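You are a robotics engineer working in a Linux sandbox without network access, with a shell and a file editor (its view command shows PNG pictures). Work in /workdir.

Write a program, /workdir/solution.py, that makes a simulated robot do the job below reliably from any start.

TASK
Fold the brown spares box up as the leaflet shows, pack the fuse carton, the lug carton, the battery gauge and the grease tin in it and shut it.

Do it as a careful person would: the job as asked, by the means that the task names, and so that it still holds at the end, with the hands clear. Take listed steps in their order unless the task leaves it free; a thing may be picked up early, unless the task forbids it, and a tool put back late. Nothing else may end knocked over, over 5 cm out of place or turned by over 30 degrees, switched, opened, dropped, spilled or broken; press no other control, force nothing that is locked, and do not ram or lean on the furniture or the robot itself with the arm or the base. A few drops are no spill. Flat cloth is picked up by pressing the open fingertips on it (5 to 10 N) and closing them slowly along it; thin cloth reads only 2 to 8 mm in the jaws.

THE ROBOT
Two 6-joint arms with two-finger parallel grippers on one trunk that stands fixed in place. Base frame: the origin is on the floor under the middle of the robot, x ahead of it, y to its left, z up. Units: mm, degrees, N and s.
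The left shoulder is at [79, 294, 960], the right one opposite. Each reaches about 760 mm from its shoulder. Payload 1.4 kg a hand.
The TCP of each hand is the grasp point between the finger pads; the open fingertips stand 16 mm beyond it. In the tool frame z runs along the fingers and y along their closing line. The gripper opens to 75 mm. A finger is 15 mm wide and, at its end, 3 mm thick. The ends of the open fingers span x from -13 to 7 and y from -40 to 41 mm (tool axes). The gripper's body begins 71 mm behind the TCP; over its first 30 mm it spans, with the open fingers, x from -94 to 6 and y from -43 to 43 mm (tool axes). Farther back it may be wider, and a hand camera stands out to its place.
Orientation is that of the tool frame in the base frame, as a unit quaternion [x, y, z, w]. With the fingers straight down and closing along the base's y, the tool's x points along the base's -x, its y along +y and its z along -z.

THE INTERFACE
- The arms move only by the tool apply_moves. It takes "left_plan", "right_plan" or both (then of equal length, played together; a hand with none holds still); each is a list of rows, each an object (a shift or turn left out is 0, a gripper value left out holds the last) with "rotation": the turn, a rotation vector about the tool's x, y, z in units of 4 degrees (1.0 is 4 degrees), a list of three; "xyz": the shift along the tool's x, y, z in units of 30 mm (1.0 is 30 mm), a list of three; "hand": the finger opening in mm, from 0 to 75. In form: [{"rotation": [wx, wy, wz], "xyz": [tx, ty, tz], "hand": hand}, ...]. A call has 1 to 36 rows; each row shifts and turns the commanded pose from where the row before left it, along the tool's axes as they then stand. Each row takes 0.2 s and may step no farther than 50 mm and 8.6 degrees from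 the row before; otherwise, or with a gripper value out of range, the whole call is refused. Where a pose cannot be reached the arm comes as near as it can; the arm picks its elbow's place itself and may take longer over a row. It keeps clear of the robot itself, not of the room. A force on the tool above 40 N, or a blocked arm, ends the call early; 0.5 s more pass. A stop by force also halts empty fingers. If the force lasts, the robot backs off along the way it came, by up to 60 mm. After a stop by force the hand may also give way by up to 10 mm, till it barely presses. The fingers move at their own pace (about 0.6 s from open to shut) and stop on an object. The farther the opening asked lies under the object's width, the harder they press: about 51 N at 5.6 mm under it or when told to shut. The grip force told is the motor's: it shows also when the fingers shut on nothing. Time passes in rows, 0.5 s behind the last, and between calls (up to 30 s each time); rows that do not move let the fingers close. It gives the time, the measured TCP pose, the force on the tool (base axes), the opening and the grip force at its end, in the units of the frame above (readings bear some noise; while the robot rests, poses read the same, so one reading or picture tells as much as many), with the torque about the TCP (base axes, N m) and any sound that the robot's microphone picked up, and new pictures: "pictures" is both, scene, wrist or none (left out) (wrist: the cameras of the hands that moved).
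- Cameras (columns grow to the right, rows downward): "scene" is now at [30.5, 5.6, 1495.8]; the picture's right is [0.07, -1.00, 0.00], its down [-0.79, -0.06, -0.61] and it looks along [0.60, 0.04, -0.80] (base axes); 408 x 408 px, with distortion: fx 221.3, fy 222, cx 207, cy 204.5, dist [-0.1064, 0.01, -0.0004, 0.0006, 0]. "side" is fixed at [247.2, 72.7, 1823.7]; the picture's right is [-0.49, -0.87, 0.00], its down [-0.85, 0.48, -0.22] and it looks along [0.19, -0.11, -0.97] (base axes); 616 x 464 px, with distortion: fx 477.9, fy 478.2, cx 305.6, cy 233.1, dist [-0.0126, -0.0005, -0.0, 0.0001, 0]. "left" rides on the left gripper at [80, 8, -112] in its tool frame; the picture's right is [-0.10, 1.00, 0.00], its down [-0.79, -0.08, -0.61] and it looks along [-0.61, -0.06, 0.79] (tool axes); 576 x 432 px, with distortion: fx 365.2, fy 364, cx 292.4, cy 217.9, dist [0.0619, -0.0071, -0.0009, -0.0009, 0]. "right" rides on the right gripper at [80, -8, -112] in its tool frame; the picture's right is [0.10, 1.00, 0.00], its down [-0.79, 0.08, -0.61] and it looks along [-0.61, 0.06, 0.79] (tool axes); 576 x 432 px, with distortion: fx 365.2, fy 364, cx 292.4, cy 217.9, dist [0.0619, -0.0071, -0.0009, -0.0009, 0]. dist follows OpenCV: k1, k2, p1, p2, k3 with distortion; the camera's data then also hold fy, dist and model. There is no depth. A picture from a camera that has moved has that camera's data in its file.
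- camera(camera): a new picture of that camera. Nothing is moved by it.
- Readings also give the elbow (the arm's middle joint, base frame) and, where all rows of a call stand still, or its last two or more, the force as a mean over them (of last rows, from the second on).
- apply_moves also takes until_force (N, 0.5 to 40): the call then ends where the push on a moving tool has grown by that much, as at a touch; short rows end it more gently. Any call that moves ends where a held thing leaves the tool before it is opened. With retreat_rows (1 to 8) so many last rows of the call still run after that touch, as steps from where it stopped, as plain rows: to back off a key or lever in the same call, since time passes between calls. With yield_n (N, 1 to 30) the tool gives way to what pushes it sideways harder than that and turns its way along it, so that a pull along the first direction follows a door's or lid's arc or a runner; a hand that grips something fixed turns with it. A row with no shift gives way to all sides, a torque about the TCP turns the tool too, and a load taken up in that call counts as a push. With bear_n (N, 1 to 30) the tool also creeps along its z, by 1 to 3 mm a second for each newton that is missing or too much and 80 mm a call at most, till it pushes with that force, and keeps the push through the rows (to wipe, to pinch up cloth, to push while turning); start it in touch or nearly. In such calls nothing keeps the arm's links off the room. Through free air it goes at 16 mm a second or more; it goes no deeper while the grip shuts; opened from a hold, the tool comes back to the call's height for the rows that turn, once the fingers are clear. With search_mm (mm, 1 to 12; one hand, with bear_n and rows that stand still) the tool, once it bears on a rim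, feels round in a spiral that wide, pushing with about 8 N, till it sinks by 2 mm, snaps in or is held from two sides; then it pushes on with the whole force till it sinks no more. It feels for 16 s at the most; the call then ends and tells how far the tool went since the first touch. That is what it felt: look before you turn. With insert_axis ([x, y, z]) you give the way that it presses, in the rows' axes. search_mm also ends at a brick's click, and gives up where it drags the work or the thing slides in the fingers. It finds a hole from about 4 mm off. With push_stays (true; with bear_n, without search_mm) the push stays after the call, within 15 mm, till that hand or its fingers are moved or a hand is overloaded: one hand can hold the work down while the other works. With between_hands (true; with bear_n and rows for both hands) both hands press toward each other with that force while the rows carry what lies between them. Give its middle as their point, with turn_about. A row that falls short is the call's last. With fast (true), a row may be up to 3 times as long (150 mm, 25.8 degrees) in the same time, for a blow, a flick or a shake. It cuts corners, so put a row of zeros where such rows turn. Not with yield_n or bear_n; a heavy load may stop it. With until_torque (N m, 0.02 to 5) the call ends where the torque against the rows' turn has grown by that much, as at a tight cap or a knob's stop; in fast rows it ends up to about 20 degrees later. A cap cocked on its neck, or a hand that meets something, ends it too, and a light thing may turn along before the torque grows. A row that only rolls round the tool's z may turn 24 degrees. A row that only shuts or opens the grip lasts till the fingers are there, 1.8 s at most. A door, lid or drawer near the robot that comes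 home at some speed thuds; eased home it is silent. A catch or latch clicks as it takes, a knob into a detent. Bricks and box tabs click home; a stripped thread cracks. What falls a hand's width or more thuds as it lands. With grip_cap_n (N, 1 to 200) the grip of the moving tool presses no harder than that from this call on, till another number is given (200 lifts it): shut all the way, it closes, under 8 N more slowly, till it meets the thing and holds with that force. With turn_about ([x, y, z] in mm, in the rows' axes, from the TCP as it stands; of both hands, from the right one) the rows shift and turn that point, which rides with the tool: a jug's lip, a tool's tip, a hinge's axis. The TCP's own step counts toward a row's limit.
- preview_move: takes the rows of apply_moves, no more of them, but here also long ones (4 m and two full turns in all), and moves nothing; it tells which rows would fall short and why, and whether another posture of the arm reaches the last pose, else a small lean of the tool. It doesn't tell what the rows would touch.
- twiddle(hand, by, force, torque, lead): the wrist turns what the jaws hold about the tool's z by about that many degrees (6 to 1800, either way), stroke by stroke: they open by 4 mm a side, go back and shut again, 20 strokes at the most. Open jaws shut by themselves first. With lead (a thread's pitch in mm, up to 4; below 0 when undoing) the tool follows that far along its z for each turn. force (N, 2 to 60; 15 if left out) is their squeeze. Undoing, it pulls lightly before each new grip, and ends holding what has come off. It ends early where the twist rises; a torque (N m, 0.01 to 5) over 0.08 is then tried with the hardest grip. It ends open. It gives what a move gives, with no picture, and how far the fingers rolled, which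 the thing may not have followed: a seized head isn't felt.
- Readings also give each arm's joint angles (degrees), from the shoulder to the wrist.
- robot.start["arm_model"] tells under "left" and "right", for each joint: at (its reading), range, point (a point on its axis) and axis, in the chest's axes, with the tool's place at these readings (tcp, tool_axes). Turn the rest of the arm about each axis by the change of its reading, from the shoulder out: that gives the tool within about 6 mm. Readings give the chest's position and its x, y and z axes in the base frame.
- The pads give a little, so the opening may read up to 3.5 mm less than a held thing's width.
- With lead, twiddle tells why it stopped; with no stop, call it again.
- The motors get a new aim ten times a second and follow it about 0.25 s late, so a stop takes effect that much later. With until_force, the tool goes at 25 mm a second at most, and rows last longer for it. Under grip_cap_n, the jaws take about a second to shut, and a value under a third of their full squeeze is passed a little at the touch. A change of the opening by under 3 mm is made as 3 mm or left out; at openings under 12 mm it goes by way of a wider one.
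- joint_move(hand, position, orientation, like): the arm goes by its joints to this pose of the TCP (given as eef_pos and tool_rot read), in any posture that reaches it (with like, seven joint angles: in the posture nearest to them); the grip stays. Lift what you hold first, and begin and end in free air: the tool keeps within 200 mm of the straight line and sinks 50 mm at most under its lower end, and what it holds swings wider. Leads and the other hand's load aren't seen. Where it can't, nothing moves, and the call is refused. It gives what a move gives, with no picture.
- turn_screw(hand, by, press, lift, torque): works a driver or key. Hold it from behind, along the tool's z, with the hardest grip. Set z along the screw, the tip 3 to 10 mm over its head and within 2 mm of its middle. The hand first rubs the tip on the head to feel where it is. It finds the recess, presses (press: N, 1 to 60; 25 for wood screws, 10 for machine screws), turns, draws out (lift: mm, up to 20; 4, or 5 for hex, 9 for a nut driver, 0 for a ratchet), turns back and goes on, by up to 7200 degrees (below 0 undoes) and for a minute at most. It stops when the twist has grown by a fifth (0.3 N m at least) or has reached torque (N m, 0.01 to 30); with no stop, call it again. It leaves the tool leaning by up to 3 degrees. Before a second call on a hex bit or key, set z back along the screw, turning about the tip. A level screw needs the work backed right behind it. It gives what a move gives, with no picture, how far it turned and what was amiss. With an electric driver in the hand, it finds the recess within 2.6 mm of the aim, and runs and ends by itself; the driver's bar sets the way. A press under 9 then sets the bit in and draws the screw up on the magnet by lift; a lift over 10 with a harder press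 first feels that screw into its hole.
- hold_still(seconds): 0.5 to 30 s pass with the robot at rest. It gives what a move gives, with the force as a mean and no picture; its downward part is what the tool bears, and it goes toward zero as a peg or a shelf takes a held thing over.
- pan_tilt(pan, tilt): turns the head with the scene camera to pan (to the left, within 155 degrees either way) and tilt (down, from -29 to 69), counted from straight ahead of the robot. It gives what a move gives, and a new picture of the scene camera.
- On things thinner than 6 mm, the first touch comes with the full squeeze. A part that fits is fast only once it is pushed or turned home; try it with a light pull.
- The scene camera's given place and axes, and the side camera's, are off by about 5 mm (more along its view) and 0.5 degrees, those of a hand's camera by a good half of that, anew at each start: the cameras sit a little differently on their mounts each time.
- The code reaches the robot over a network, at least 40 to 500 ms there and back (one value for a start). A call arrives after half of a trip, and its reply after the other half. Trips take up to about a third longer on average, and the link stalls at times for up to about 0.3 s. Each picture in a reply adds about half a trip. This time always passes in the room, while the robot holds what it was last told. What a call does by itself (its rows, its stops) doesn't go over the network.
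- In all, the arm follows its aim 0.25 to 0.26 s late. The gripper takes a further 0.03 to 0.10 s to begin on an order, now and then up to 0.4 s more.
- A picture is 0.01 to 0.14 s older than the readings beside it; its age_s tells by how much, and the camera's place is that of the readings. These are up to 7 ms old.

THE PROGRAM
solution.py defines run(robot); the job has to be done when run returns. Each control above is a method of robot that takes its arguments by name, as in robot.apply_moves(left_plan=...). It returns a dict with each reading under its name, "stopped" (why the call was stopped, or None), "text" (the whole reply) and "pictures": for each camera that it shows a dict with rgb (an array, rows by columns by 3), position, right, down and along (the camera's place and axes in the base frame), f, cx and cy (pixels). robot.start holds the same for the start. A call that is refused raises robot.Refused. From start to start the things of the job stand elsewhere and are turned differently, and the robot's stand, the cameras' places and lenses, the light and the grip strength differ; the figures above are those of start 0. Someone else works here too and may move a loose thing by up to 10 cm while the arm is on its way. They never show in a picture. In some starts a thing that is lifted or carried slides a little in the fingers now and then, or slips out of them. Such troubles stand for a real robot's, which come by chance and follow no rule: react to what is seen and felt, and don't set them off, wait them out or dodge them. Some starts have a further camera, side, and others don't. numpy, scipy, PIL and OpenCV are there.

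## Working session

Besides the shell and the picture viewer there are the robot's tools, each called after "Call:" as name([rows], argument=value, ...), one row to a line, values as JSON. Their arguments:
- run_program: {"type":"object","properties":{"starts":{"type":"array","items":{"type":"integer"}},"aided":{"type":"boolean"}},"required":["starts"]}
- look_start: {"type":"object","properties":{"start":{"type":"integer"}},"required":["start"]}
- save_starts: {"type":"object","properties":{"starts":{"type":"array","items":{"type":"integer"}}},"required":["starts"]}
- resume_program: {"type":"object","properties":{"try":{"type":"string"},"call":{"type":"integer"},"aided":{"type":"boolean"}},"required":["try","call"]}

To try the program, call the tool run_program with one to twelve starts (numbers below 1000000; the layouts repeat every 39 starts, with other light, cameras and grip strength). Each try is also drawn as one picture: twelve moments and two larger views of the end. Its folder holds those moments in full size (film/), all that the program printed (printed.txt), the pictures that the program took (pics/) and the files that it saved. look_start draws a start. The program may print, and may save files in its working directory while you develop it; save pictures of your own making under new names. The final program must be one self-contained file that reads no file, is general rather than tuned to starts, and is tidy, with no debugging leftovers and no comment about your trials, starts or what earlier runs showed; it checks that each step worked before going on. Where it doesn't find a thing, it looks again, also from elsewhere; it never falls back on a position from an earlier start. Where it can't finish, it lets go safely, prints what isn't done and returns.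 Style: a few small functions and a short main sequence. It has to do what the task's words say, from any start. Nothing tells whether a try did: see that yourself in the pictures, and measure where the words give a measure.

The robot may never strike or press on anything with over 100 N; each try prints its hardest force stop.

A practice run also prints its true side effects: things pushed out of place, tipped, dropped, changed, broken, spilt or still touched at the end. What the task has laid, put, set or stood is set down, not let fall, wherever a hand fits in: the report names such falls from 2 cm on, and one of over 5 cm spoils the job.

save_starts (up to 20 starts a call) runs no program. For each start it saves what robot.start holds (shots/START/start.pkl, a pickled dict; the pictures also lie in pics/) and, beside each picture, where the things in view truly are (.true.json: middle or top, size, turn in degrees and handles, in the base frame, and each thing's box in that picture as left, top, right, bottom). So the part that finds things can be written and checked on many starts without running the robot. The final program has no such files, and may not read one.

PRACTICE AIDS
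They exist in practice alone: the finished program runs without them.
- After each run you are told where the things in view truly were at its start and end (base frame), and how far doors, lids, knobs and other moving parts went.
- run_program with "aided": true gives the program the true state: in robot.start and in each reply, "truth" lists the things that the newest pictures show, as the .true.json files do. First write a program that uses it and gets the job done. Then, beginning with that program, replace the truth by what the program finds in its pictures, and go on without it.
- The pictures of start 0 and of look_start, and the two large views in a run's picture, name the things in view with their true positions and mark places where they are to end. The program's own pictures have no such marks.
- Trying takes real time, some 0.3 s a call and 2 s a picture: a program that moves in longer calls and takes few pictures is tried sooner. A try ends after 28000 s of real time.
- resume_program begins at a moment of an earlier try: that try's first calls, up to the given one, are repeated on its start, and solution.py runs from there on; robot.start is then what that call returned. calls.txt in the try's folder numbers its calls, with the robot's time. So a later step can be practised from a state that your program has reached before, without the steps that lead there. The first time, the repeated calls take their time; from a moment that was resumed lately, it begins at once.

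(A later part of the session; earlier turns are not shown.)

Call:
run_program(starts=[40,43,44,46,48,59,50,52], aided=true)

```text
start 40: the program ran to its end; ended at 1890 s after 718 calls; force stops 0; side effects: none; picture: runs/077_start40/film.png
truly, at the start (base frame, mm): brown spares box middle [319.0, 90.0, 741.0], turned 176.0 degrees; fuse carton middle [310.0, 347.0, 749.0], turned -131.0 degrees; brown spares box inside top [319.0, 88.0, 743.0], turned 176.0 degrees; lug carton middle [359.0, 444.0, 750.0], turned -39.0 degrees; battery gauge middle [385.0, -407.0, 750.0], turned -174.0 degrees; grease tin middle [508.0, -290.0, 749.0], turned -113.0 degrees; brown spares box lid middle [305.0, -106.0, 741.0], turned to 0.0 degrees (shut 90.0, open 0.0); brown spares box back wall middle [311.0, -10.0, 741.0], turned to -0.0 degrees (shut 90.0, open 0.0); brown spares box left lid wing middle [414.0, -117.0, 741.0], turned to 0.0 degrees (shut 90.0, open 0.0); brown spares box left back ear middle [432.0, -18.0, 741.0], turned to 0.0 degrees (shut 90.0, open 0.0); brown spares box lid flap middle [298.0, -196.0, 741.0], turned to 0.0 degrees (shut 90.0, open 0.0); brown spares box front wall middle [326.0, 191.0, 741.0], turned to -0.0 degrees (shut 90.0, open 0.0); brown spares box right lid wing middle [194.0, -101.0, 741.0], turned to 0.0 degrees (shut 90.0, open 0.0); brown spares box wall top middle [328.0, 218.0, 741.0], turned to -0.0 degrees (shut 90.0, open 0.0); brown spares box right side middle [198.0, 99.0, 741.0], turned to 0.0 degrees (shut 90.0, open 0.0); brown spares box right back ear middle [191.0, -1.0, 741.0], turned to 0.0 degrees (shut 90.0, open 0.0)
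truly, at the end (base frame, mm): brown spares box middle [341.0, 118.0, 741.0], turned -167.0 degrees; brown spares box inside top [342.0, 116.0, 743.0], turned -167.0 degrees; brown spares box wall top middle [325.0, 189.0, 790.0], turned to 80.3 degrees (shut 90.0, open 0.0); brown spares box front wall middle [324.0, 193.0, 766.0], turned to 89.5 degrees (shut 90.0, open 0.0); brown spares box inner wall middle [325.0, 186.0, 767.0], turned to 98.8 degrees (shut 90.0, open 0.0); brown spares box lid middle [343.0, 111.0, 786.0], turned to 95.0 degrees (shut 90.0, open 0.0); brown spares box left side middle [435.0, 140.0, 766.0], turned to 91.2 degrees (shut 90.0, open 0.0); brown spares box left lid wing middle [432.0, 134.0, 768.0], turned to 89.9 degrees (shut 90.0, open 0.0); brown spares box right side middle [248.0, 96.0, 766.0], turned to 90.0 degrees (shut 90.0, open 0.0); brown spares box right lid wing middle [253.0, 92.0, 768.0], turned to 89.9 degrees (shut 90.0, open 0.0); brown spares box back wall middle [359.0, 42.0, 766.0], turned to 87.5 degrees (shut 90.0, open 0.0)
truly, parts that move: brown spares box lid turns from 90 (shut) to 0 (open) degrees: 0 at the start, -1.6 to 95 on the way, 95 at the end; brown spares box back wall turns from 90 (shut) to 0 (open) degrees: -0 at the start, -4.2 to 90.5 on the way, 87.5 at the end; brown spares box left lid wing turns from 90 (shut) to 0 (open) degrees: 0 at the start, 0 to 155.9 on the way, 89.9 at the end; brown spares box left back ear turns from 90 (shut) to 0 (open) degrees: 0 at the start, -53.3 to 154.1 on the way, 90 at the end; brown spares box lid flap turns from 90 (shut) to 0 (open) degrees: 0 at the start, 0 to 103.3 on the way, 84.7 at the end; brown spares box front wall turns from 90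 (shut) to 0 (open) degrees: -0 at the start, -0.5 to 90.6 on the way, 89.5 at the end; brown spares box right lid wing turns from 90 (shut) to 0 (open) degrees: 0 at the start, 0 to 154.9 on the way, 89.9 at the end; brown spares box wall top turns from 90 (shut) to 0 (open) degrees: -0 at the start, -0 to 98.1 on the way, 80.3 at the end

start 43: the program ran to its end; ended at 2461 s after 976 calls; force stops 2, the hardest at 40 N; side effects: none; picture: runs/077_start43/film.png
truly, at the start (base frame, mm): brown spares box middle [499.0, 61.0, 741.0], turned -179.0 degrees; fuse carton middle [437.0, 458.0, 749.0], turned -142.0 degrees; brown spares box inside top [499.0, 59.0, 743.0], turned -179.0 degrees; lug carton middle [388.0, 312.0, 750.0], turned -87.0 degrees; battery gauge middle [380.0, -229.0, 750.0], turned -163.0 degrees; grease tin middle [493.0, -338.0, 749.0], turned 16.0 degrees; brown spares box right lid wing middle [391.0, -140.0, 741.0], turned to 0.0 degrees (shut 90.0, open 0.0); brown spares box right front ear middle [377.0, 162.0, 741.0], turned to -0.0 degrees (shut 90.0, open 0.0); brown spares box right back ear middle [380.0, -41.0, 741.0], turned to 0.0 degrees (shut 90.0, open 0.0); brown spares box inner wall middle [497.0, 216.0, 741.0], turned to 0.0 degrees (shut 90.0, open 0.0); brown spares box wall top middle [497.0, 189.0, 741.0], turned to -0.0 degrees (shut 90.0, open 0.0); brown spares box right side middle [378.0, 60.0, 741.0], turned to 0.0 degrees (shut 90.0, open 0.0); brown spares box lid middle [501.0, -135.0, 741.0], turned to 0.0 degrees (shut 90.0, open 0.0); brown spares box front wall middle [498.0, 162.0, 741.0], turned to -0.0 degrees (shut 90.0, open 0.0); brown spares box back wall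 middle [500.0, -40.0, 741.0], turned to -0.0 degrees (shut 90.0, open 0.0); brown spares box lid flap middle [502.0, -226.0, 741.0], turned to 0.0 degrees (shut 90.0, open 0.0)
truly, at the end (base frame, mm): brown spares box middle [443.0, 38.0, 741.0], turned 168.0 degrees; brown spares box inside top [443.0, 37.0, 743.0], turned 168.0 degrees; brown spares box right front ear middle [393.0, 124.0, 766.0], turned to 89.6 degrees (shut 90.0, open 0.0); brown spares box wall top middle [458.0, 110.0, 790.0], turned to 80.8 degrees (shut 90.0, open 0.0); brown spares box front wall middle [459.0, 113.0, 766.0], turned to 89.5 degrees (shut 90.0, open 0.0); brown spares box inner wall middle [458.0, 107.0, 767.0], turned to 98.9 degrees (shut 90.0, open 0.0); brown spares box lid flap middle [457.0, 102.0, 763.0], turned to 83.8 degrees (shut 90.0, open 0.0); brown spares box right side middle [349.0, 58.0, 766.0], turned to 89.7 degrees (shut 90.0, open 0.0); brown spares box right lid wing middle [353.0, 53.0, 768.0], turned to 91.6 degrees (shut 90.0, open 0.0); brown spares box lid middle [442.0, 31.0, 786.0], turned to 95.0 degrees (shut 90.0, open 0.0)
truly, parts that move: brown spares box right lid wing turns from 90 (shut) to 0 (open) degrees: 0 at the start, 0 to 156.6 on the way, 91.6 at the end; brown spares box right front ear turns from 90 (shut) to 0 (open) degrees: -0 at the start, -45.2 to 154.7 on the way, 89.6 at the end; brown spares box right back ear turns from 90 (shut) to 0 (open) degrees: 0 at the start, -45.6 to 154.5 on the way, 90.1 at the end; brown spares box inner wall turns from 90 (shut) to 0 (open) degrees: 0 at the start, -1.3 to 108.9 on the way, 98.9 at the end; brown spares box wall top turns from 90 (shut) to 0 (open) degrees: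 -0 at the start, -0 to 98 on the way, 80.8 at the end; brown spares box right side turns from 90 (shut) to 0 (open) degrees: 0 at the start, 0 to 152.8 on the way, 89.7 at the end; brown spares box lid turns from 90 (shut) to 0 (open) degrees: 0 at the start, -0.2 to 95 on the way, 95 at the end; brown spares box front wall turns from 90 (shut) to 0 (open) degrees: -0 at the start, -0.3 to 90.6 on the way, 89.5 at the end

start 44: the program ran to its end; ended at 2300 s after 874 calls; force stops 2, the hardest at 40 N; side effects: none; picture: runs/077_start44/film.png
truly, at the start (base frame, mm): brown spares box middle [367.0, -42.0, 741.0], turned 169.0 degrees; fuse carton middle [310.0, 313.0, 749.0], turned -57.0 degrees; brown spares box inside top [367.0, -43.0, 743.0], turned 169.0 degrees; lug carton middle [483.0, 388.0, 750.0], turned -91.0 degrees; battery gauge middle [499.0, -364.0, 750.0], turned -20.0 degrees; grease tin middle [405.0, -412.0, 749.0], turned -101.0 degrees; brown spares box lid middle [330.0, -234.0, 741.0], turned to -0.0 degrees (shut 90.0, open 0.0); brown spares box back wall middle [348.0, -140.0, 741.0], turned to -0.0 degrees (shut 90.0, open 0.0); brown spares box left lid wing middle [437.0, -258.0, 741.0], turned to 0.0 degrees (shut 90.0, open 0.0); brown spares box right lid wing middle [221.0, -216.0, 741.0], turned to 0.0 degrees (shut 90.0, open 0.0); brown spares box lid flap middle [312.0, -324.0, 741.0], turned to 0.0 degrees (shut 90.0, open 0.0); brown spares box left back ear middle [466.0, -163.0, 741.0], turned to 0.0 degrees (shut 90.0, open 0.0); brown spares box right back ear middle [230.0, -117.0, 741.0], turned to 0.0 degrees (shut 90.0, open 0.0); brown spares box right front ear middle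 [268.0, 82.0, 741.0], turned to -0.0 degrees (shut 90.0, open 0.0); brown spares box inner wall middle [396.0, 111.0, 741.0], turned to -0.0 degrees (shut 90.0, open 0.0); brown spares box wall top middle [391.0, 84.0, 741.0], turned to -0.0 degrees (shut 90.0, open 0.0)
truly, at the end (base frame, mm): brown spares box middle [414.0, 8.0, 741.0], turned 10.0 degrees; brown spares box inside top [414.0, 10.0, 743.0], turned 10.0 degrees; brown spares box left front ear middle [360.0, -75.0, 765.0], turned to 89.6 degrees (shut 90.0, open 0.0); brown spares box wall top middle [426.0, -64.0, 790.0], turned to 81.2 degrees (shut 90.0, open 0.0); brown spares box back wall middle [401.0, 85.0, 766.0], turned to 87.5 degrees (shut 90.0, open 0.0); brown spares box front wall middle [427.0, -67.0, 766.0], turned to 89.5 degrees (shut 90.0, open 0.0); brown spares box inner wall middle [426.0, -60.0, 767.0], turned to 97.8 degrees (shut 90.0, open 0.0); brown spares box lid flap middle [425.0, -56.0, 763.0], turned to 84.6 degrees (shut 90.0, open 0.0)
truly, parts that move: brown spares box lid turns from 90 (shut) to 0 (open) degrees: -0 at the start, -0.2 to 95.1 on the way, 95.1 at the end; brown spares box back wall turns from 90 (shut) to 0 (open) degrees: -0 at the start, -2.3 to 90.5 on the way, 87.5 at the end; brown spares box left lid wing turns from 90 (shut) to 0 (open) degrees: 0 at the start, 0 to 158.5 on the way, 93.7 at the end; brown spares box right lid wing turns from 90 (shut) to 0 (open) degrees: 0 at the start, 0 to 156.1 on the way, 89.2 at the end; brown spares box lid flap turns from 90 (shut) to 0 (open) degrees: 0 at the start, 0 to 109.2 on the way, 84.6 at the end; brown spares box left back ear turns from 90 (shut) to 0 (open) degrees: 0 at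 the start, -54.7 to 153.9 on the way, 90 at the end; brown spares box right back ear turns from 90 (shut) to 0 (open) degrees: 0 at the start, -48.6 to 153.9 on the way, 90 at the end; brown spares box right front ear turns from 90 (shut) to 0 (open) degrees: -0 at the start, -48.2 to 154.3 on the way, 89.6 at the end

start 46: the program ran to its end; ended at 2048 s after 729 calls; force stops 0; side effects: none; picture: runs/077_start46/film.png
truly, at the start (base frame, mm): brown spares box middle [388.0, 128.0, 741.0], turned -153.0 degrees; fuse carton middle [267.0, 338.0, 749.0], turned -85.0 degrees; brown spares box inside top [388.0, 127.0, 743.0], turned -153.0 degrees; lug carton middle [358.0, 361.0, 750.0], turned -44.0 degrees; battery gauge middle [376.0, -373.0, 750.0], turned 95.0 degrees; grease tin middle [575.0, -278.0, 749.0], turned 144.0 degrees; brown spares box front wall middle [341.0, 218.0, 741.0], turned to -0.0 degrees (shut 90.0, open 0.0); brown spares box wall top middle [329.0, 242.0, 741.0], turned to -0.0 degrees (shut 90.0, open 0.0); brown spares box inner wall middle [316.0, 266.0, 741.0], turned to 0.0 degrees (shut 90.0, open 0.0); brown spares box right front ear middle [233.0, 164.0, 741.0], turned to -0.0 degrees (shut 90.0, open 0.0); brown spares box left front ear middle [447.0, 275.0, 741.0], turned to -0.0 degrees (shut 90.0, open 0.0); brown spares box right side middle [281.0, 73.0, 741.0], turned to 0.0 degrees (shut 90.0, open 0.0); brown spares box left side middle [495.0, 184.0, 741.0], turned to 0.0 degrees (shut 90.0, open 0.0); brown spares box right lid wing middle [382.0, -99.0, 741.0], turned to 0.0 degrees (shut 90.0, open 0.0); brown spares box back wall middle [434.0, 39.0, 741.0], turned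 to -0.0 degrees (shut 90.0, open 0.0); brown spares box right back ear middle [327.0, -16.0, 741.0], turned to 0.0 degrees (shut 90.0, open 0.0)
truly, at the end (base frame, mm): brown spares box middle [426.0, -3.0, 741.0], turned 169.0 degrees; brown spares box inside top [426.0, -4.0, 743.0], turned 169.0 degrees; brown spares box right front ear middle [374.0, 82.0, 765.0], turned to 89.6 degrees (shut 90.0, open 0.0); brown spares box wall top middle [440.0, 70.0, 790.0], turned to 81.5 degrees (shut 90.0, open 0.0); brown spares box back wall middle [412.0, -79.0, 766.0], turned to 87.5 degrees (shut 90.0, open 0.0); brown spares box front wall middle [441.0, 73.0, 766.0], turned to 89.5 degrees (shut 90.0, open 0.0); brown spares box inner wall middle [439.0, 66.0, 767.0], turned to 98.4 degrees (shut 90.0, open 0.0)
truly, parts that move: brown spares box front wall turns from 90 (shut) to 0 (open) degrees: -0 at the start, -1.2 to 90.7 on the way, 89.5 at the end; brown spares box wall top turns from 90 (shut) to 0 (open) degrees: -0 at the start, -0 to 98 on the way, 81.5 at the end; brown spares box inner wall turns from 90 (shut) to 0 (open) degrees: 0 at the start, -1.5 to 110.4 on the way, 98.4 at the end; brown spares box right front ear turns from 90 (shut) to 0 (open) degrees: -0 at the start, -50.6 to 153.6 on the way, 89.6 at the end; brown spares box left front ear turns from 90 (shut) to 0 (open) degrees: -0 at the start, -55.8 to 154.6 on the way, 89.6 at the end; brown spares box right side turns from 90 (shut) to 0 (open) degrees: 0 at the start, 0 to 154.1 on the way, 90.1 at the end; brown spares box left side turns from 90 (shut) to 0 (open) degrees: 0 at the start, 0 to 156.1 on the way, 90.7 at the end; brown spares box right lid wing turns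 from 90 (shut) to 0 (open) degrees: 0 at the start, 0 to 157.7 on the way, 92.7 at the end

start 48: the program ran to its end; ended at 518 s after 219 calls; force stops 0; side effects: spares inner is still touched; picture: runs/077_start48/film.png
truly, at the start (base frame, mm): brown spares box middle [408.0, 29.0, 741.0], turned -13.0 degrees; fuse carton middle [533.0, 390.0, 749.0], turned -64.0 degrees; brown spares box inside top [409.0, 31.0, 743.0], turned -13.0 degrees; lug carton middle [343.0, 433.0, 750.0], turned -126.0 degrees; battery gauge middle [345.0, -242.0, 750.0], turned 178.0 degrees; grease tin middle [457.0, -271.0, 749.0], turned -176.0 degrees; brown spares box inner wall middle [375.0, -122.0, 741.0], turned to 0.0 degrees (shut 90.0, open 0.0); brown spares box wall top middle [380.0, -96.0, 741.0], turned to -0.0 degrees (shut 90.0, open 0.0); brown spares box left front ear middle [268.0, -45.0, 741.0], turned to -0.0 degrees (shut 90.0, open 0.0); brown spares box front wall middle [386.0, -69.0, 741.0], turned to -0.0 degrees (shut 90.0, open 0.0); brown spares box left back ear middle [312.0, 153.0, 741.0], turned to 0.0 degrees (shut 90.0, open 0.0); brown spares box left lid wing middle [344.0, 247.0, 741.0], turned to 0.0 degrees (shut 90.0, open 0.0); brown spares box left side middle [290.0, 55.0, 741.0], turned to 0.0 degrees (shut 90.0, open 0.0); brown spares box back wall middle [430.0, 127.0, 741.0], turned to -0.0 degrees (shut 90.0, open 0.0); brown spares box right front ear middle [504.0, -97.0, 741.0], turned to -0.0 degrees (shut 90.0, open 0.0); brown spares box lid middle [451.0, 221.0, 741.0], turned to 0.0 degrees (shut 90.0, open 0.0)
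truly, at the end (base frame, mm): brown spares box middle [58.0, 104.0, 345.0], turned 147.0 degrees; fuse carton middle [533.0, 390.0, 749.0], turned -64.0 degrees; lug carton middle [343.0, 433.0, 750.0], turned -126.0 degrees; battery gauge middle [396.0, -517.0, 750.0], turned -180.0 degrees; grease tin middle [423.0, -389.0, 749.0], turned -176.0 degrees
truly, parts that move: brown spares box inner wall turns from 90 (shut) to 0 (open) degrees: 0 at the start, 0 to 2.3 on the way, 1.2 at the end; brown spares box wall top turns from 90 (shut) to 0 (open) degrees: -0 at the start, -0 to 3.8 on the way, 1.2 at the end; brown spares box left front ear turns from 90 (shut) to 0 (open) degrees: -0 at the start, -0 to 4.9 on the way, 0.6 at the end; brown spares box front wall turns from 90 (shut) to 0 (open) degrees: -0 at the start, -0 to 4.8 on the way, 0.6 at the end; brown spares box left back ear turns from 90 (shut) to 0 (open) degrees: 0 at the start, 0 to 0.3 on the way, 0.3 at the end; brown spares box left lid wing turns from 90 (shut) to 0 (open) degrees: 0 at the start, 0 to 0.1 on the way, 0.1 at the end; brown spares box left side turns from 90 (shut) to 0 (open) degrees: 0 at the start, -9.9 to 0.2 on the way, 0.2 at the end; brown spares box back wall turns from 90 (shut) to 0 (open) degrees: -0 at the start, -3.7 to 0.1 on the way, -2.2 at the end

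start 59: the program ran to its end; ended at 1865 s after 726 calls; force stops 0; side effects: none; picture: runs/077_start59/film.png
truly, at the start (base frame, mm): brown spares box middle [528.0, 100.0, 741.0], turned 157.0 degrees; fuse carton middle [377.0, 299.0, 749.0], turned -170.0 degrees; brown spares box inside top [527.0, 99.0, 743.0], turned 157.0 degrees; lug carton middle [718.0, 323.0, 750.0], turned 84.0 degrees; battery gauge middle [680.0, -226.0, 750.0], turned 56.0 degrees; grease tin middle [560.0, -322.0, 749.0], turned 140.0 degrees; brown spares box right side middle [416.0, 147.0, 741.0], turned to 0.0 degrees (shut 90.0, open 0.0); brown spares box right front ear middle [456.0, 241.0, 741.0], turned to -0.0 degrees (shut 90.0, open 0.0); brown spares box right back ear middle [378.0, 54.0, 741.0], turned to 0.0 degrees (shut 90.0, open 0.0); brown spares box front wall middle [566.0, 194.0, 741.0], turned to -0.0 degrees (shut 90.0, open 0.0); brown spares box wall top middle [577.0, 219.0, 741.0], turned to -0.0 degrees (shut 90.0, open 0.0); brown spares box right lid wing middle [349.0, -41.0, 741.0], turned to 0.0 degrees (shut 90.0, open 0.0); brown spares box back wall middle [489.0, 8.0, 741.0], turned to -0.0 degrees (shut 90.0, open 0.0); brown spares box inner wall middle [587.0, 244.0, 741.0], turned to 0.0 degrees (shut 90.0, open 0.0); brown spares box lid middle [452.0, -81.0, 741.0], turned to 0.0 degrees (shut 90.0, open 0.0); brown spares box lid flap middle [417.0, -165.0, 741.0], turned to 0.0 degrees (shut 90.0, open 0.0)
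truly, at the end (base frame, mm): brown spares box middle [440.0, -85.0, 741.0], turned 16.0 degrees; fuse carton middle [377.0, 299.0, 749.0], turned -170.0 degrees; brown spares box inside top [440.0, -83.0, 743.0], turned 16.0 degrees; lug carton middle [718.0, 323.0, 750.0], turned 84.0 degrees; battery gauge middle [420.0, -465.0, 750.0], turned 2.0 degrees; grease tin middle [521.0, -452.0, 749.0], turned 139.0 degrees; brown spares box lid flap middle [382.0, 115.0, 898.0], turned to 47.3 degrees (shut 90.0, open 0.0); brown spares box left front ear middle [396.0, -174.0, 765.0], turned to 89.6 degrees (shut 90.0, open 0.0); brown spares box wall top middle [461.0, -156.0, 790.0], turned to 84.8 degrees (shut 90.0, open 0.0); brown spares box lid middle [395.0, 70.0, 825.0], turned to 8.2 degrees (shut 90.0, open 0.0); brown spares box front wall middle [461.0, -159.0, 766.0], turned to 89.4 degrees (shut 90.0, open 0.0); brown spares box right lid wing middle [486.0, 85.0, 840.0], turned to 91.3 degrees (shut 90.0, open 0.0); brown spares box inner wall middle [459.0, -152.0, 767.0], turned to 94.3 degrees (shut 90.0, open 0.0); brown spares box left side middle [348.0, -112.0, 766.0], turned to 90.7 degrees (shut 90.0, open 0.0); brown spares box left lid wing middle [310.0, 34.0, 840.0], turned to 91.8 degrees (shut 90.0, open 0.0); brown spares box right front ear middle [525.0, -137.0, 765.0], turned to 89.6 degrees (shut 90.0, open 0.0)
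truly, parts that move: brown spares box right side turns from 90 (shut) to 0 (open) degrees: 0 at the start, 0 to 154.3 on the way, 90.5 at the end; brown spares box right front ear turns from 90 (shut) to 0 (open) degrees: -0 at the start, -49.8 to 155.3 on the way, 89.6 at the end; brown spares box right back ear turns from 90 (shut) to 0 (open) degrees: 0 at the start, -50.2 to 154.8 on the way, 90 at the end; brown spares box front wall turns from 90 (shut) to 0 (open) degrees: -0 at the start, -0.3 to 90.7 on the way, 89.4 at the end; brown spares box wall top turns from 90 (shut) to 0 (open) degrees: -0 at the start, -0 to 98.3 on the way, 84.8 at the end; brown spares box right lid wing turns from 90 (shut) to 0 (open) degrees: 0 at the start, 0 to 158.1 on the way, 91.3 at the end; brown spares box back wall turns from 90 (shut) to 0 (open) degrees: -0 at the start, -3 to 90.5 on the way, 39.6 at the end; brown spares box inner wall turns from 90 (shut) to 0 (open) degrees: 0 at the start, -0.4 to 108.4 on the way, 94.3 at the end

start 50: the program ran to its end; ended at 1194 s after 453 calls; force stops 2, the hardest at 40 N; side effects: none; picture: runs/077_start50/film.png
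truly, at the start (base frame, mm): brown spares box middle [385.0, 181.0, 741.0], turned -148.0 degrees; fuse carton middle [408.0, 466.0, 749.0], turned -50.0 degrees; brown spares box inside top [385.0, 180.0, 743.0], turned -148.0 degrees; lug carton middle [289.0, 441.0, 750.0], turned 53.0 degrees; battery gauge middle [357.0, -307.0, 750.0], turned -119.0 degrees; grease tin middle [282.0, -63.0, 749.0], turned 32.0 degrees; brown spares box right back ear middle [336.0, 32.0, 741.0], turned to 0.0 degrees (shut 90.0, open 0.0); brown spares box right side middle [282.0, 117.0, 741.0], turned to 0.0 degrees (shut 90.0, open 0.0); brown spares box right lid wing middle [397.0, -46.0, 741.0], turned to 0.0 degrees (shut 90.0, open 0.0); brown spares box inner wall middle [302.0, 312.0, 741.0], turned to 0.0 degrees (shut 90.0, open 0.0); brown spares box wall top middle [316.0, 290.0, 741.0], turned to -0.0 degrees (shut 90.0, open 0.0); brown spares box back wall middle [438.0, 96.0, 741.0], turned to -0.0 degrees (shut 90.0, open 0.0); brown spares box front wall middle [331.0, 266.0, 741.0], turned to -0.0 degrees (shut 90.0, open 0.0); brown spares box lid middle [489.0, 15.0, 741.0], turned to 0.0 degrees (shut 90.0, open 0.0); brown spares box right front ear middle [228.0, 204.0, 741.0], turned to -0.0 degrees (shut 90.0, open 0.0); brown spares box left front ear middle [432.0, 332.0, 741.0], turned to -0.0 degrees (shut 90.0, open 0.0)
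truly, at the end (base frame, mm): brown spares box middle [450.0, -43.0, 741.0], turned 19.0 degrees; fuse carton middle [291.0, 627.0, 749.0], turned 61.0 degrees; brown spares box inside top [449.0, -41.0, 743.0], turned 19.0 degrees; lug carton middle [358.0, 561.0, 750.0], turned 1.0 degrees; battery gauge middle [357.0, -307.0, 750.0], turned -119.0 degrees; grease tin middle [416.0, 691.0, 749.0], turned 62.0 degrees; brown spares box lid flap middle [354.0, 228.0, 742.0], turned to 0.2 degrees (shut 90.0, open 0.0); brown spares box lid middle [385.0, 143.0, 742.0], turned to -0.1 degrees (shut 90.0, open 0.0); brown spares box right lid wing middle [488.0, 182.0, 742.0], turned to 0.2 degrees (shut 90.0, open 0.0); brown spares box left front ear middle [410.0, -133.0, 766.0], turned to 92.5 degrees (shut 90.0, open 0.0); brown spares box inner wall middle [488.0, -150.0, 778.0], turned to 57.9 degrees (shut 90.0, open 0.0); brown spares box wall top middle [491.0, -160.0, 755.0], turned to 51.3 degrees (shut 90.0, open 0.0); brown spares box left lid wing middle [280.0, 109.0, 742.0], turned to 0.3 degrees (shut 90.0, open 0.0); brown spares box front wall middle [483.0, -137.0, 747.0], turned to 13.0 degrees (shut 90.0, open 0.0); brown spares box left side middle [359.0, -75.0, 766.0], turned to 89.4 degrees (shut 90.0, open 0.0); brown spares box back wall middle [416.0, 52.0, 742.0], turned to 0.1 degrees (shut 90.0, open 0.0)
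truly, parts that move: brown spares box right back ear turns from 90 (shut) to 0 (open) degrees: 0 at the start, -54.5 to 153.7 on the way, 91.8 at the end; brown spares box right side turns from 90 (shut) to 0 (open) degrees: 0 at the start, 0 to 153.5 on the way, 87.8 at the end; brown spares box right lid wing turns from 90 (shut) to 0 (open) degrees: 0 at the start, 0 to 0.2 on the way, 0.2 at the end; brown spares box inner wall turns from 90 (shut) to 0 (open) degrees: 0 at the start, -0.2 to 110.6 on the way, 57.9 at the end; brown spares box wall top turns from 90 (shut) to 0 (open) degrees: -0 at the start, -0 to 98.2 on the way, 51.3 at the end; brown spares box back wall turns from 90 (shut) to 0 (open) degrees: -0 at the start, -2.9 to 3.2 on the way, 0.1 at the end; brown spares box front wall turns from 90 (shut) to 0 (open) degrees: -0 at the start, -0.3 to 90.7 on the way, 13 at the end; brown spares box lid turns from 90 (shut) to 0 (open) degrees: 0 at the start, -0.1 to 2.2 on the way, -0.1 at the end

start 52: the program ran to its end; ended at 1222 s after 425 calls; force stops 1, the hardest at 40 N; side effects: none; picture: runs/077_start52/film.png
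truly, at the start (base frame, mm): brown spares box middle [367.0, 98.0, 741.0], turned -157.0 degrees; fuse carton middle [278.0, 399.0, 749.0], turned 85.0 degrees; brown spares box inside top [367.0, 96.0, 743.0], turned -157.0 degrees; lug carton middle [536.0, 266.0, 750.0], turned -102.0 degrees; battery gauge middle [533.0, -243.0, 750.0], turned -172.0 degrees; grease tin middle [256.0, -155.0, 749.0], turned -76.0 degrees; brown spares box right back ear middle [294.0, -41.0, 741.0], turned to 0.0 degrees (shut 90.0, open 0.0); brown spares box wall top middle [317.0, 216.0, 741.0], turned to -0.0 degrees (shut 90.0, open 0.0); brown spares box front wall middle [328.0, 191.0, 741.0], turned to -0.0 degrees (shut 90.0, open 0.0); brown spares box inner wall middle [307.0, 241.0, 741.0], turned to 0.0 degrees (shut 90.0, open 0.0); brown spares box right lid wing middle [342.0, -128.0, 741.0], turned to 0.0 degrees (shut 90.0, open 0.0); brown spares box right front ear middle [216.0, 146.0, 741.0], turned to -0.0 degrees (shut 90.0, open 0.0); brown spares box right side middle [255.0, 51.0, 741.0], turned to 0.0 degrees (shut 90.0, open 0.0); brown spares box back wall middle [405.0, 5.0, 741.0], turned to -0.0 degrees (shut 90.0, open 0.0); brown spares box left front ear middle [438.0, 239.0, 741.0], turned to -0.0 degrees (shut 90.0, open 0.0); brown spares box lid middle [442.0, -83.0, 741.0], turned to 0.0 degrees (shut 90.0, open 0.0)
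truly, at the end (base frame, mm): brown spares box middle [389.0, 106.0, 741.0], turned 174.0 degrees; fuse carton middle [278.0, 399.0, 749.0], turned 85.0 degrees; brown spares box inside top [389.0, 105.0, 743.0], turned 174.0 degrees; lug carton middle [287.0, 607.0, 750.0], turned 61.0 degrees; battery gauge middle [533.0, -243.0, 750.0], turned -172.0 degrees; grease tin middle [389.0, -516.0, 749.0], turned -167.0 degrees; brown spares box inner wall middle [402.0, 221.0, 785.0], turned to 39.0 degrees (shut 90.0, open 0.0); brown spares box wall top middle [403.0, 229.0, 760.0], turned to 55.0 degrees (shut 90.0, open 0.0); brown spares box right front ear middle [329.0, 186.0, 767.0], turned to 92.0 degrees (shut 90.0, open 0.0); brown spares box front wall middle [400.0, 205.0, 749.0], turned to 18.6 degrees (shut 90.0, open 0.0); brown spares box left front ear middle [465.0, 171.0, 767.0], turned to 91.4 degrees (shut 90.0, open 0.0); brown spares box lid flap middle [358.0, -179.0, 742.0], turned to 0.0 degrees (shut 90.0, open 0.0); brown spares box right side middle [292.0, 117.0, 766.0], turned to 86.5 degrees (shut 90.0, open 0.0); brown spares box left side middle [486.0, 96.0, 766.0], turned to 87.9 degrees (shut 90.0, open 0.0); brown spares box lid middle [368.0, -89.0, 742.0], turned to -0.0 degrees (shut 90.0, open 0.0); brown spares box left lid wing middle [477.0, -104.0, 742.0], turned to 0.3 degrees (shut 90.0, open 0.0)
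truly, parts that move: brown spares box right back ear turns from 90 (shut) to 0 (open) degrees: 0 at the start, -41.6 to 153.9 on the way, 84.8 at the end; brown spares box wall top turns from 90 (shut) to 0 (open) degrees: -0 at the start, -0 to 105.3 on the way, 55 at the end; brown spares box front wall turns from 90 (shut) to 0 (open) degrees: -0 at the start, -0.3 to 90.7 on the way, 18.6 at the end; brown spares box inner wall turns from 90 (shut) to 0 (open) degrees: 0 at the start, -0.2 to 79.4 on the way, 39 at the end; brown spares box right lid wing turns from 90 (shut) to 0 (open) degrees: 0 at the start, 0 to 0.2 on the way, 0.1 at the end; brown spares box right front ear turns from 90 (shut) to 0 (open) degrees: -0 at the start, -41.2 to 154.1 on the way, 92 at the end; brown spares box right side turns from 90 (shut) to 0 (open) degrees: 0 at the start, 0 to 151.9 on the way, 86.5 at the end; brown spares box back wall turns from 90 (shut) to 0 (open) degrees: -0 at the start, -2.1 to 3.6 on the way, 0 at the end
```

```bash
cd /workdir; for s in 48; do echo "== $s"; dev/q 077 $s 230 ; done; for s in 59; do echo "== $s"; dev/q 077 $s 230 | tail -7; done; for s in 50 52; do echo "== $s"; dev/q 077 $s 330 | sed -n '/P top/,$p'; done
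```

```text
== 48
 cal l 0.59 cal r 0.63 frame [-6.9 4.4 0.3] edge 270.0 [408,29,-13]
63 t159 ASIDE battery gauge [ 384 -512 0.] look_at [-2 -3 -0.] 0.85 ~ again: the battery gauge is not in the fingers []
78 t192 ASIDE battery gauge [ 384 -512 0.] look_at [-1 -3 -0.] 0.81 v1 []
94 t227 TOW l [413 78 743.] [-66 -23 -0.] L0,1 [357,10,-12]
104 t247 ASIDE grease tin [ 416 -384 0.] look_at [ 2 -2 0.] 0.89 v1 []
120 t281 TOW l [361 59 743.] [-14 -66 0.] L1,2 [350,-38,-12]
130 t303 P right side r [ 0 -1] L1,0 w42>0 d-4>-5 [347,-37,-12]
144 t333 P right side r [24 -1] L0,1 w44>44 d-1>-0 [352,-38,-11] {rs=15}
158 t362 P right side r [ 0 -1] L0,0 w43>32 d1>0 [347,-37,-12 rs=18] {rs=31}
172 t391 P right side r [24 -1] L0,0 w22>2 d1>-0 [rs=35] {rs=65}
186 t418 F right side r [118 -30 0 1] L1,0 [rfe=-24 rs=62] {rbe=-23 rs=91}
201 t457 SLIDE l 1 [425 80 150.] L2,0 !!208 row 10 (left hand): the arm was blocked again: a move was cut short: stopped in row 10 (left hand): the arm was blocked; the commanded pose is now the measured one *thud [58
 world.survey()
 try: RealWorld.survey(s)
 raise Trouble('the box cannot be made out')
<run_path>.Trouble: the box cannot be made out
== 59
672 t1770 ASIDE lug carton [416 512 0.] look_at [-27 -4 88.] 0.51 again: the lug carton is not where it was [] {bw=38}
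681 t1786 ASIDE lug carton [416 512 0.] look_at [-20 6 181.] 0.50 again: the lug carton is not where it was [] {bw=38}
690 t1802 ASIDE lug carton [416 512 0.] look_at [-18 4 177.] 0.48 again: the lug carton is not where it was [] {bw=38}
699 t1817 ASIDE lug carton [416 512 0.] look_at [-18 1 180.] 0.49 again: the lug carton is not where it was [] {bw=38}
708 t1833 ASIDE lug carton [416 512 0.] look_at [-27 -5 87.] 0.52 again: the lug carton is not where it was [] {bw=38}
717 t1848 ASIDE lug carton [416 512 0.] look_at [-28 -5 87.] 0.52 again: the lug carton is not where it was [] {bw=38}
AssertionError
== 50
333 t940 P top r [24 -1] L-1,0 w58>38 d5>1 [wt=11] {wt=7 lfe=102}
347 t964 P top r [24 -1] L0,1 w56>47 d4>0 [iw=2 wt=19] {wt=15 lfe=102}
361 t990 P top r [24 -1] L-1,2 w54>45 d4>0 [wt=25 rfe=81] {wt=21 lfe=102}
375 t1015 rolling the front wall over r [ 0 -1 -15] [-25 45 3.] L0,1 L-1,1 <-1> <-5> <-4> <5> <8> !!387 row 2 (right hand): 40 N AGAIN 
399 t1068 rolling the front wall over r [-25 -1 0] [-25 45 3.] L0,-1 L-1,-1 <-4> !!407 row 17 (right hand): 40 N AGAIN [449,-41,1
419 t1108 rolling the front wall over r [-25 -1 0] [-25 45 3.] L1,0? L1,2? <0> <2> <-8> <-11> <-15> <-15> <-15> <-11> <-14> <-15> <-15> <-15> <-10> <-11> <-15> <-15> <-15> <-10> <-2> <-4> [iw=58 wt=51 lfe=92 rbe=92] {iw=21 wt=85 fw=30}
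AssertionError
== 52
308 t930 P top l [-24 1] L0,-1 w59>39 d6>4 [wt=12]
322 t956 P top l [-24 1] L1,-1 w58>47 d6>4 [388,106,174 iw=2 wt=18 lfe=82] {lfe=87}
336 t982 rolling the front wall over l [0 1 0] [25 45 3.] L0,-2 L1,-1 <-2> <-5> <-1> <5> <11> !!348 row 2 (left hand): 40 N AGAIN [
361 t1042 rolling the front wall over l [ 0 1 15] [25 45 3.] L1,-2 L1,-3 <-2> <0> <-6> <-7> <-13> <-13> <-13> <-2> <-6> <-13> <-13> <-13> <-4> <-7> <-13> <-13> <-13> <-3> <-0> <-2> [wt=58 fw=16 rfe=92 lfe=91] {iw=16 wt=85 fw=27}
393 t1132 rolling the front wall over l [25 1 0] [25 45 3.] L0,-1 L1,-5 <-1> <1> <-2> <-7> <-14> <-14> <-14> <-4> <-8> <-14> <-14> <-14> <-5> <-7> <-14> <-14> <-14> <-5> <-1> <-1> [iw=39 wt=55 fw=19 rs=86 ls=88] {iw=20 wt=76 fw=33}
AssertionError
```

```bash
cd /workdir && for s in 40 43 44 46 59; do echo "== $s"; dev/q 077 $s 330 | grep 'rolling' | cut -c1-260; done; for s in 50 52; do grep -a 'rolling' runs/077_start$s/printed.txt | head -2| cut -c1-600; done; sed -n 380,392p runs/077_start50/calls.txt | cut -c1-300
```

```text
== 40
331 t939 rolling the front wall over l [0 1 0] [25 45 3.] L0,-1 L-1,-1 <-1> <-4> <-7> <6> *click <-1> <-1> <-2> <-4> <-3> [iw=99 wt=80 fw=90 rfe=90 lfe=90 rs=90 ls=91]
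== 43
511 t1376 rolling the front wall over r [ 0 -1 -15] [-25 45 3.] L1,0 L1,0 <2> <-3> <-3> <7> *click <-0> <-1> <-1> <0> <2> [wt=80 fw=90 lfe=90] {iw=99 rfe=90}
== 44
429 t1188 rolling the front wall over l [0 1 0] [25 45 3.] L0,0 L1,-2 <1> <-4> <-3> <7> *click <2> <2> <1> <-2> <-1> [iw=98 wt=81 fw=90 rfe=90 lfe=90]
== 46
348 t1024 rolling the front wall over r [ 0 -1 0] [-25 45 3.] L-1,1 L-1,-1 <-0> <-11> <-0> <8> <4> <3> <2> <5> <6> *click <3> <2> <2> <-4> <1> [iw=98 wt=80 fw=90 rfe=90 lfe=90 ls=90]
== 59
401 t1082 rolling the front wall over l [0 1 0] [-0 25 3.] L-1,-2 L0,0 <2> <-3> <-1> <11> <7> <7> <6> <8> <10> *click <7> <7> <7> <-0> <1> [iw=94 wt=85 fw=89 rfe=90 lfe=90]
375 t1015 DO rolling the front wall over r [  0  -1 -15] [-25.  45.   3.] L0,1 L-1,1 <-1> <-5> <-4> <5> <8> !!387 stopped in row 2 (right hand):  40 N  again: a move was cut short: stopped in row 2 (right hand): the force on the tool passed its limit at 40 N (the readings are from after the stop); the commanded pose is now the measured one [444,-36,20 iw=60 wt=53 fw=52 lfe=89 ls=89] {iw=41 wt=71 lfe=102}
399 t1068 DO rolling the front wall over r [-25  -1   0] [-25.  45.   3.] L0,-1 L-1,-1 <-4> !!407 stopped in row 17 (right hand):  40 N  again: a move was cut short: stopped in row 17 (right hand): the force on the tool passed its limit at 40 N (the readings are from after the stop); the commanded pose is now the measured one [449,-41,19 fw=13 rfe=89 rbe=89] {iw=71 wt=64 fw=44 lfe=102}
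336 t982 DO rolling the front wall over l [0 1 0] [25. 45.  3.] L0,-2 L1,-1 <-2> <-5> <-1> <5> <11> !!348 stopped in row 2 (left hand):  40 N  again: a move was cut short: stopped in row 2 (left hand): the force on the tool passed its limit at 40 N (the readings are from after the stop); the commanded pose is now the measured one [iw=42 wt=54 fw=52 rfe=89 lfe=89] {wt=59}
361 t1042 DO rolling the front wall over l [ 0  1 15] [25. 45.  3.] L1,-2 L1,-3 <-2> <0> <-6> <-7> <-13> <-13> <-13> <-2> <-6> <-13> <-13> <-13> <-4> <-7> <-13> <-13> <-13> <-3> <-0> <-2> [wt=58 fw=16 rfe=92 lfe=91] {iw=16 wt=85 fw=27}
380 1029.2 s apply_moves
381 1029.3 s camera
382 1031.0 s apply_moves
383 1038.2 s apply_moves
384 1042.0 s apply_moves
385 1045.5 s apply_moves
386 1049.9 s apply_moves
387 1050.8 s apply_moves
388 1052.0 s apply_moves
389 1053.6 s apply_moves
390 1055.0 s apply_moves
391 1056.2 s apply_moves
392 1057.8 s apply_moves
```

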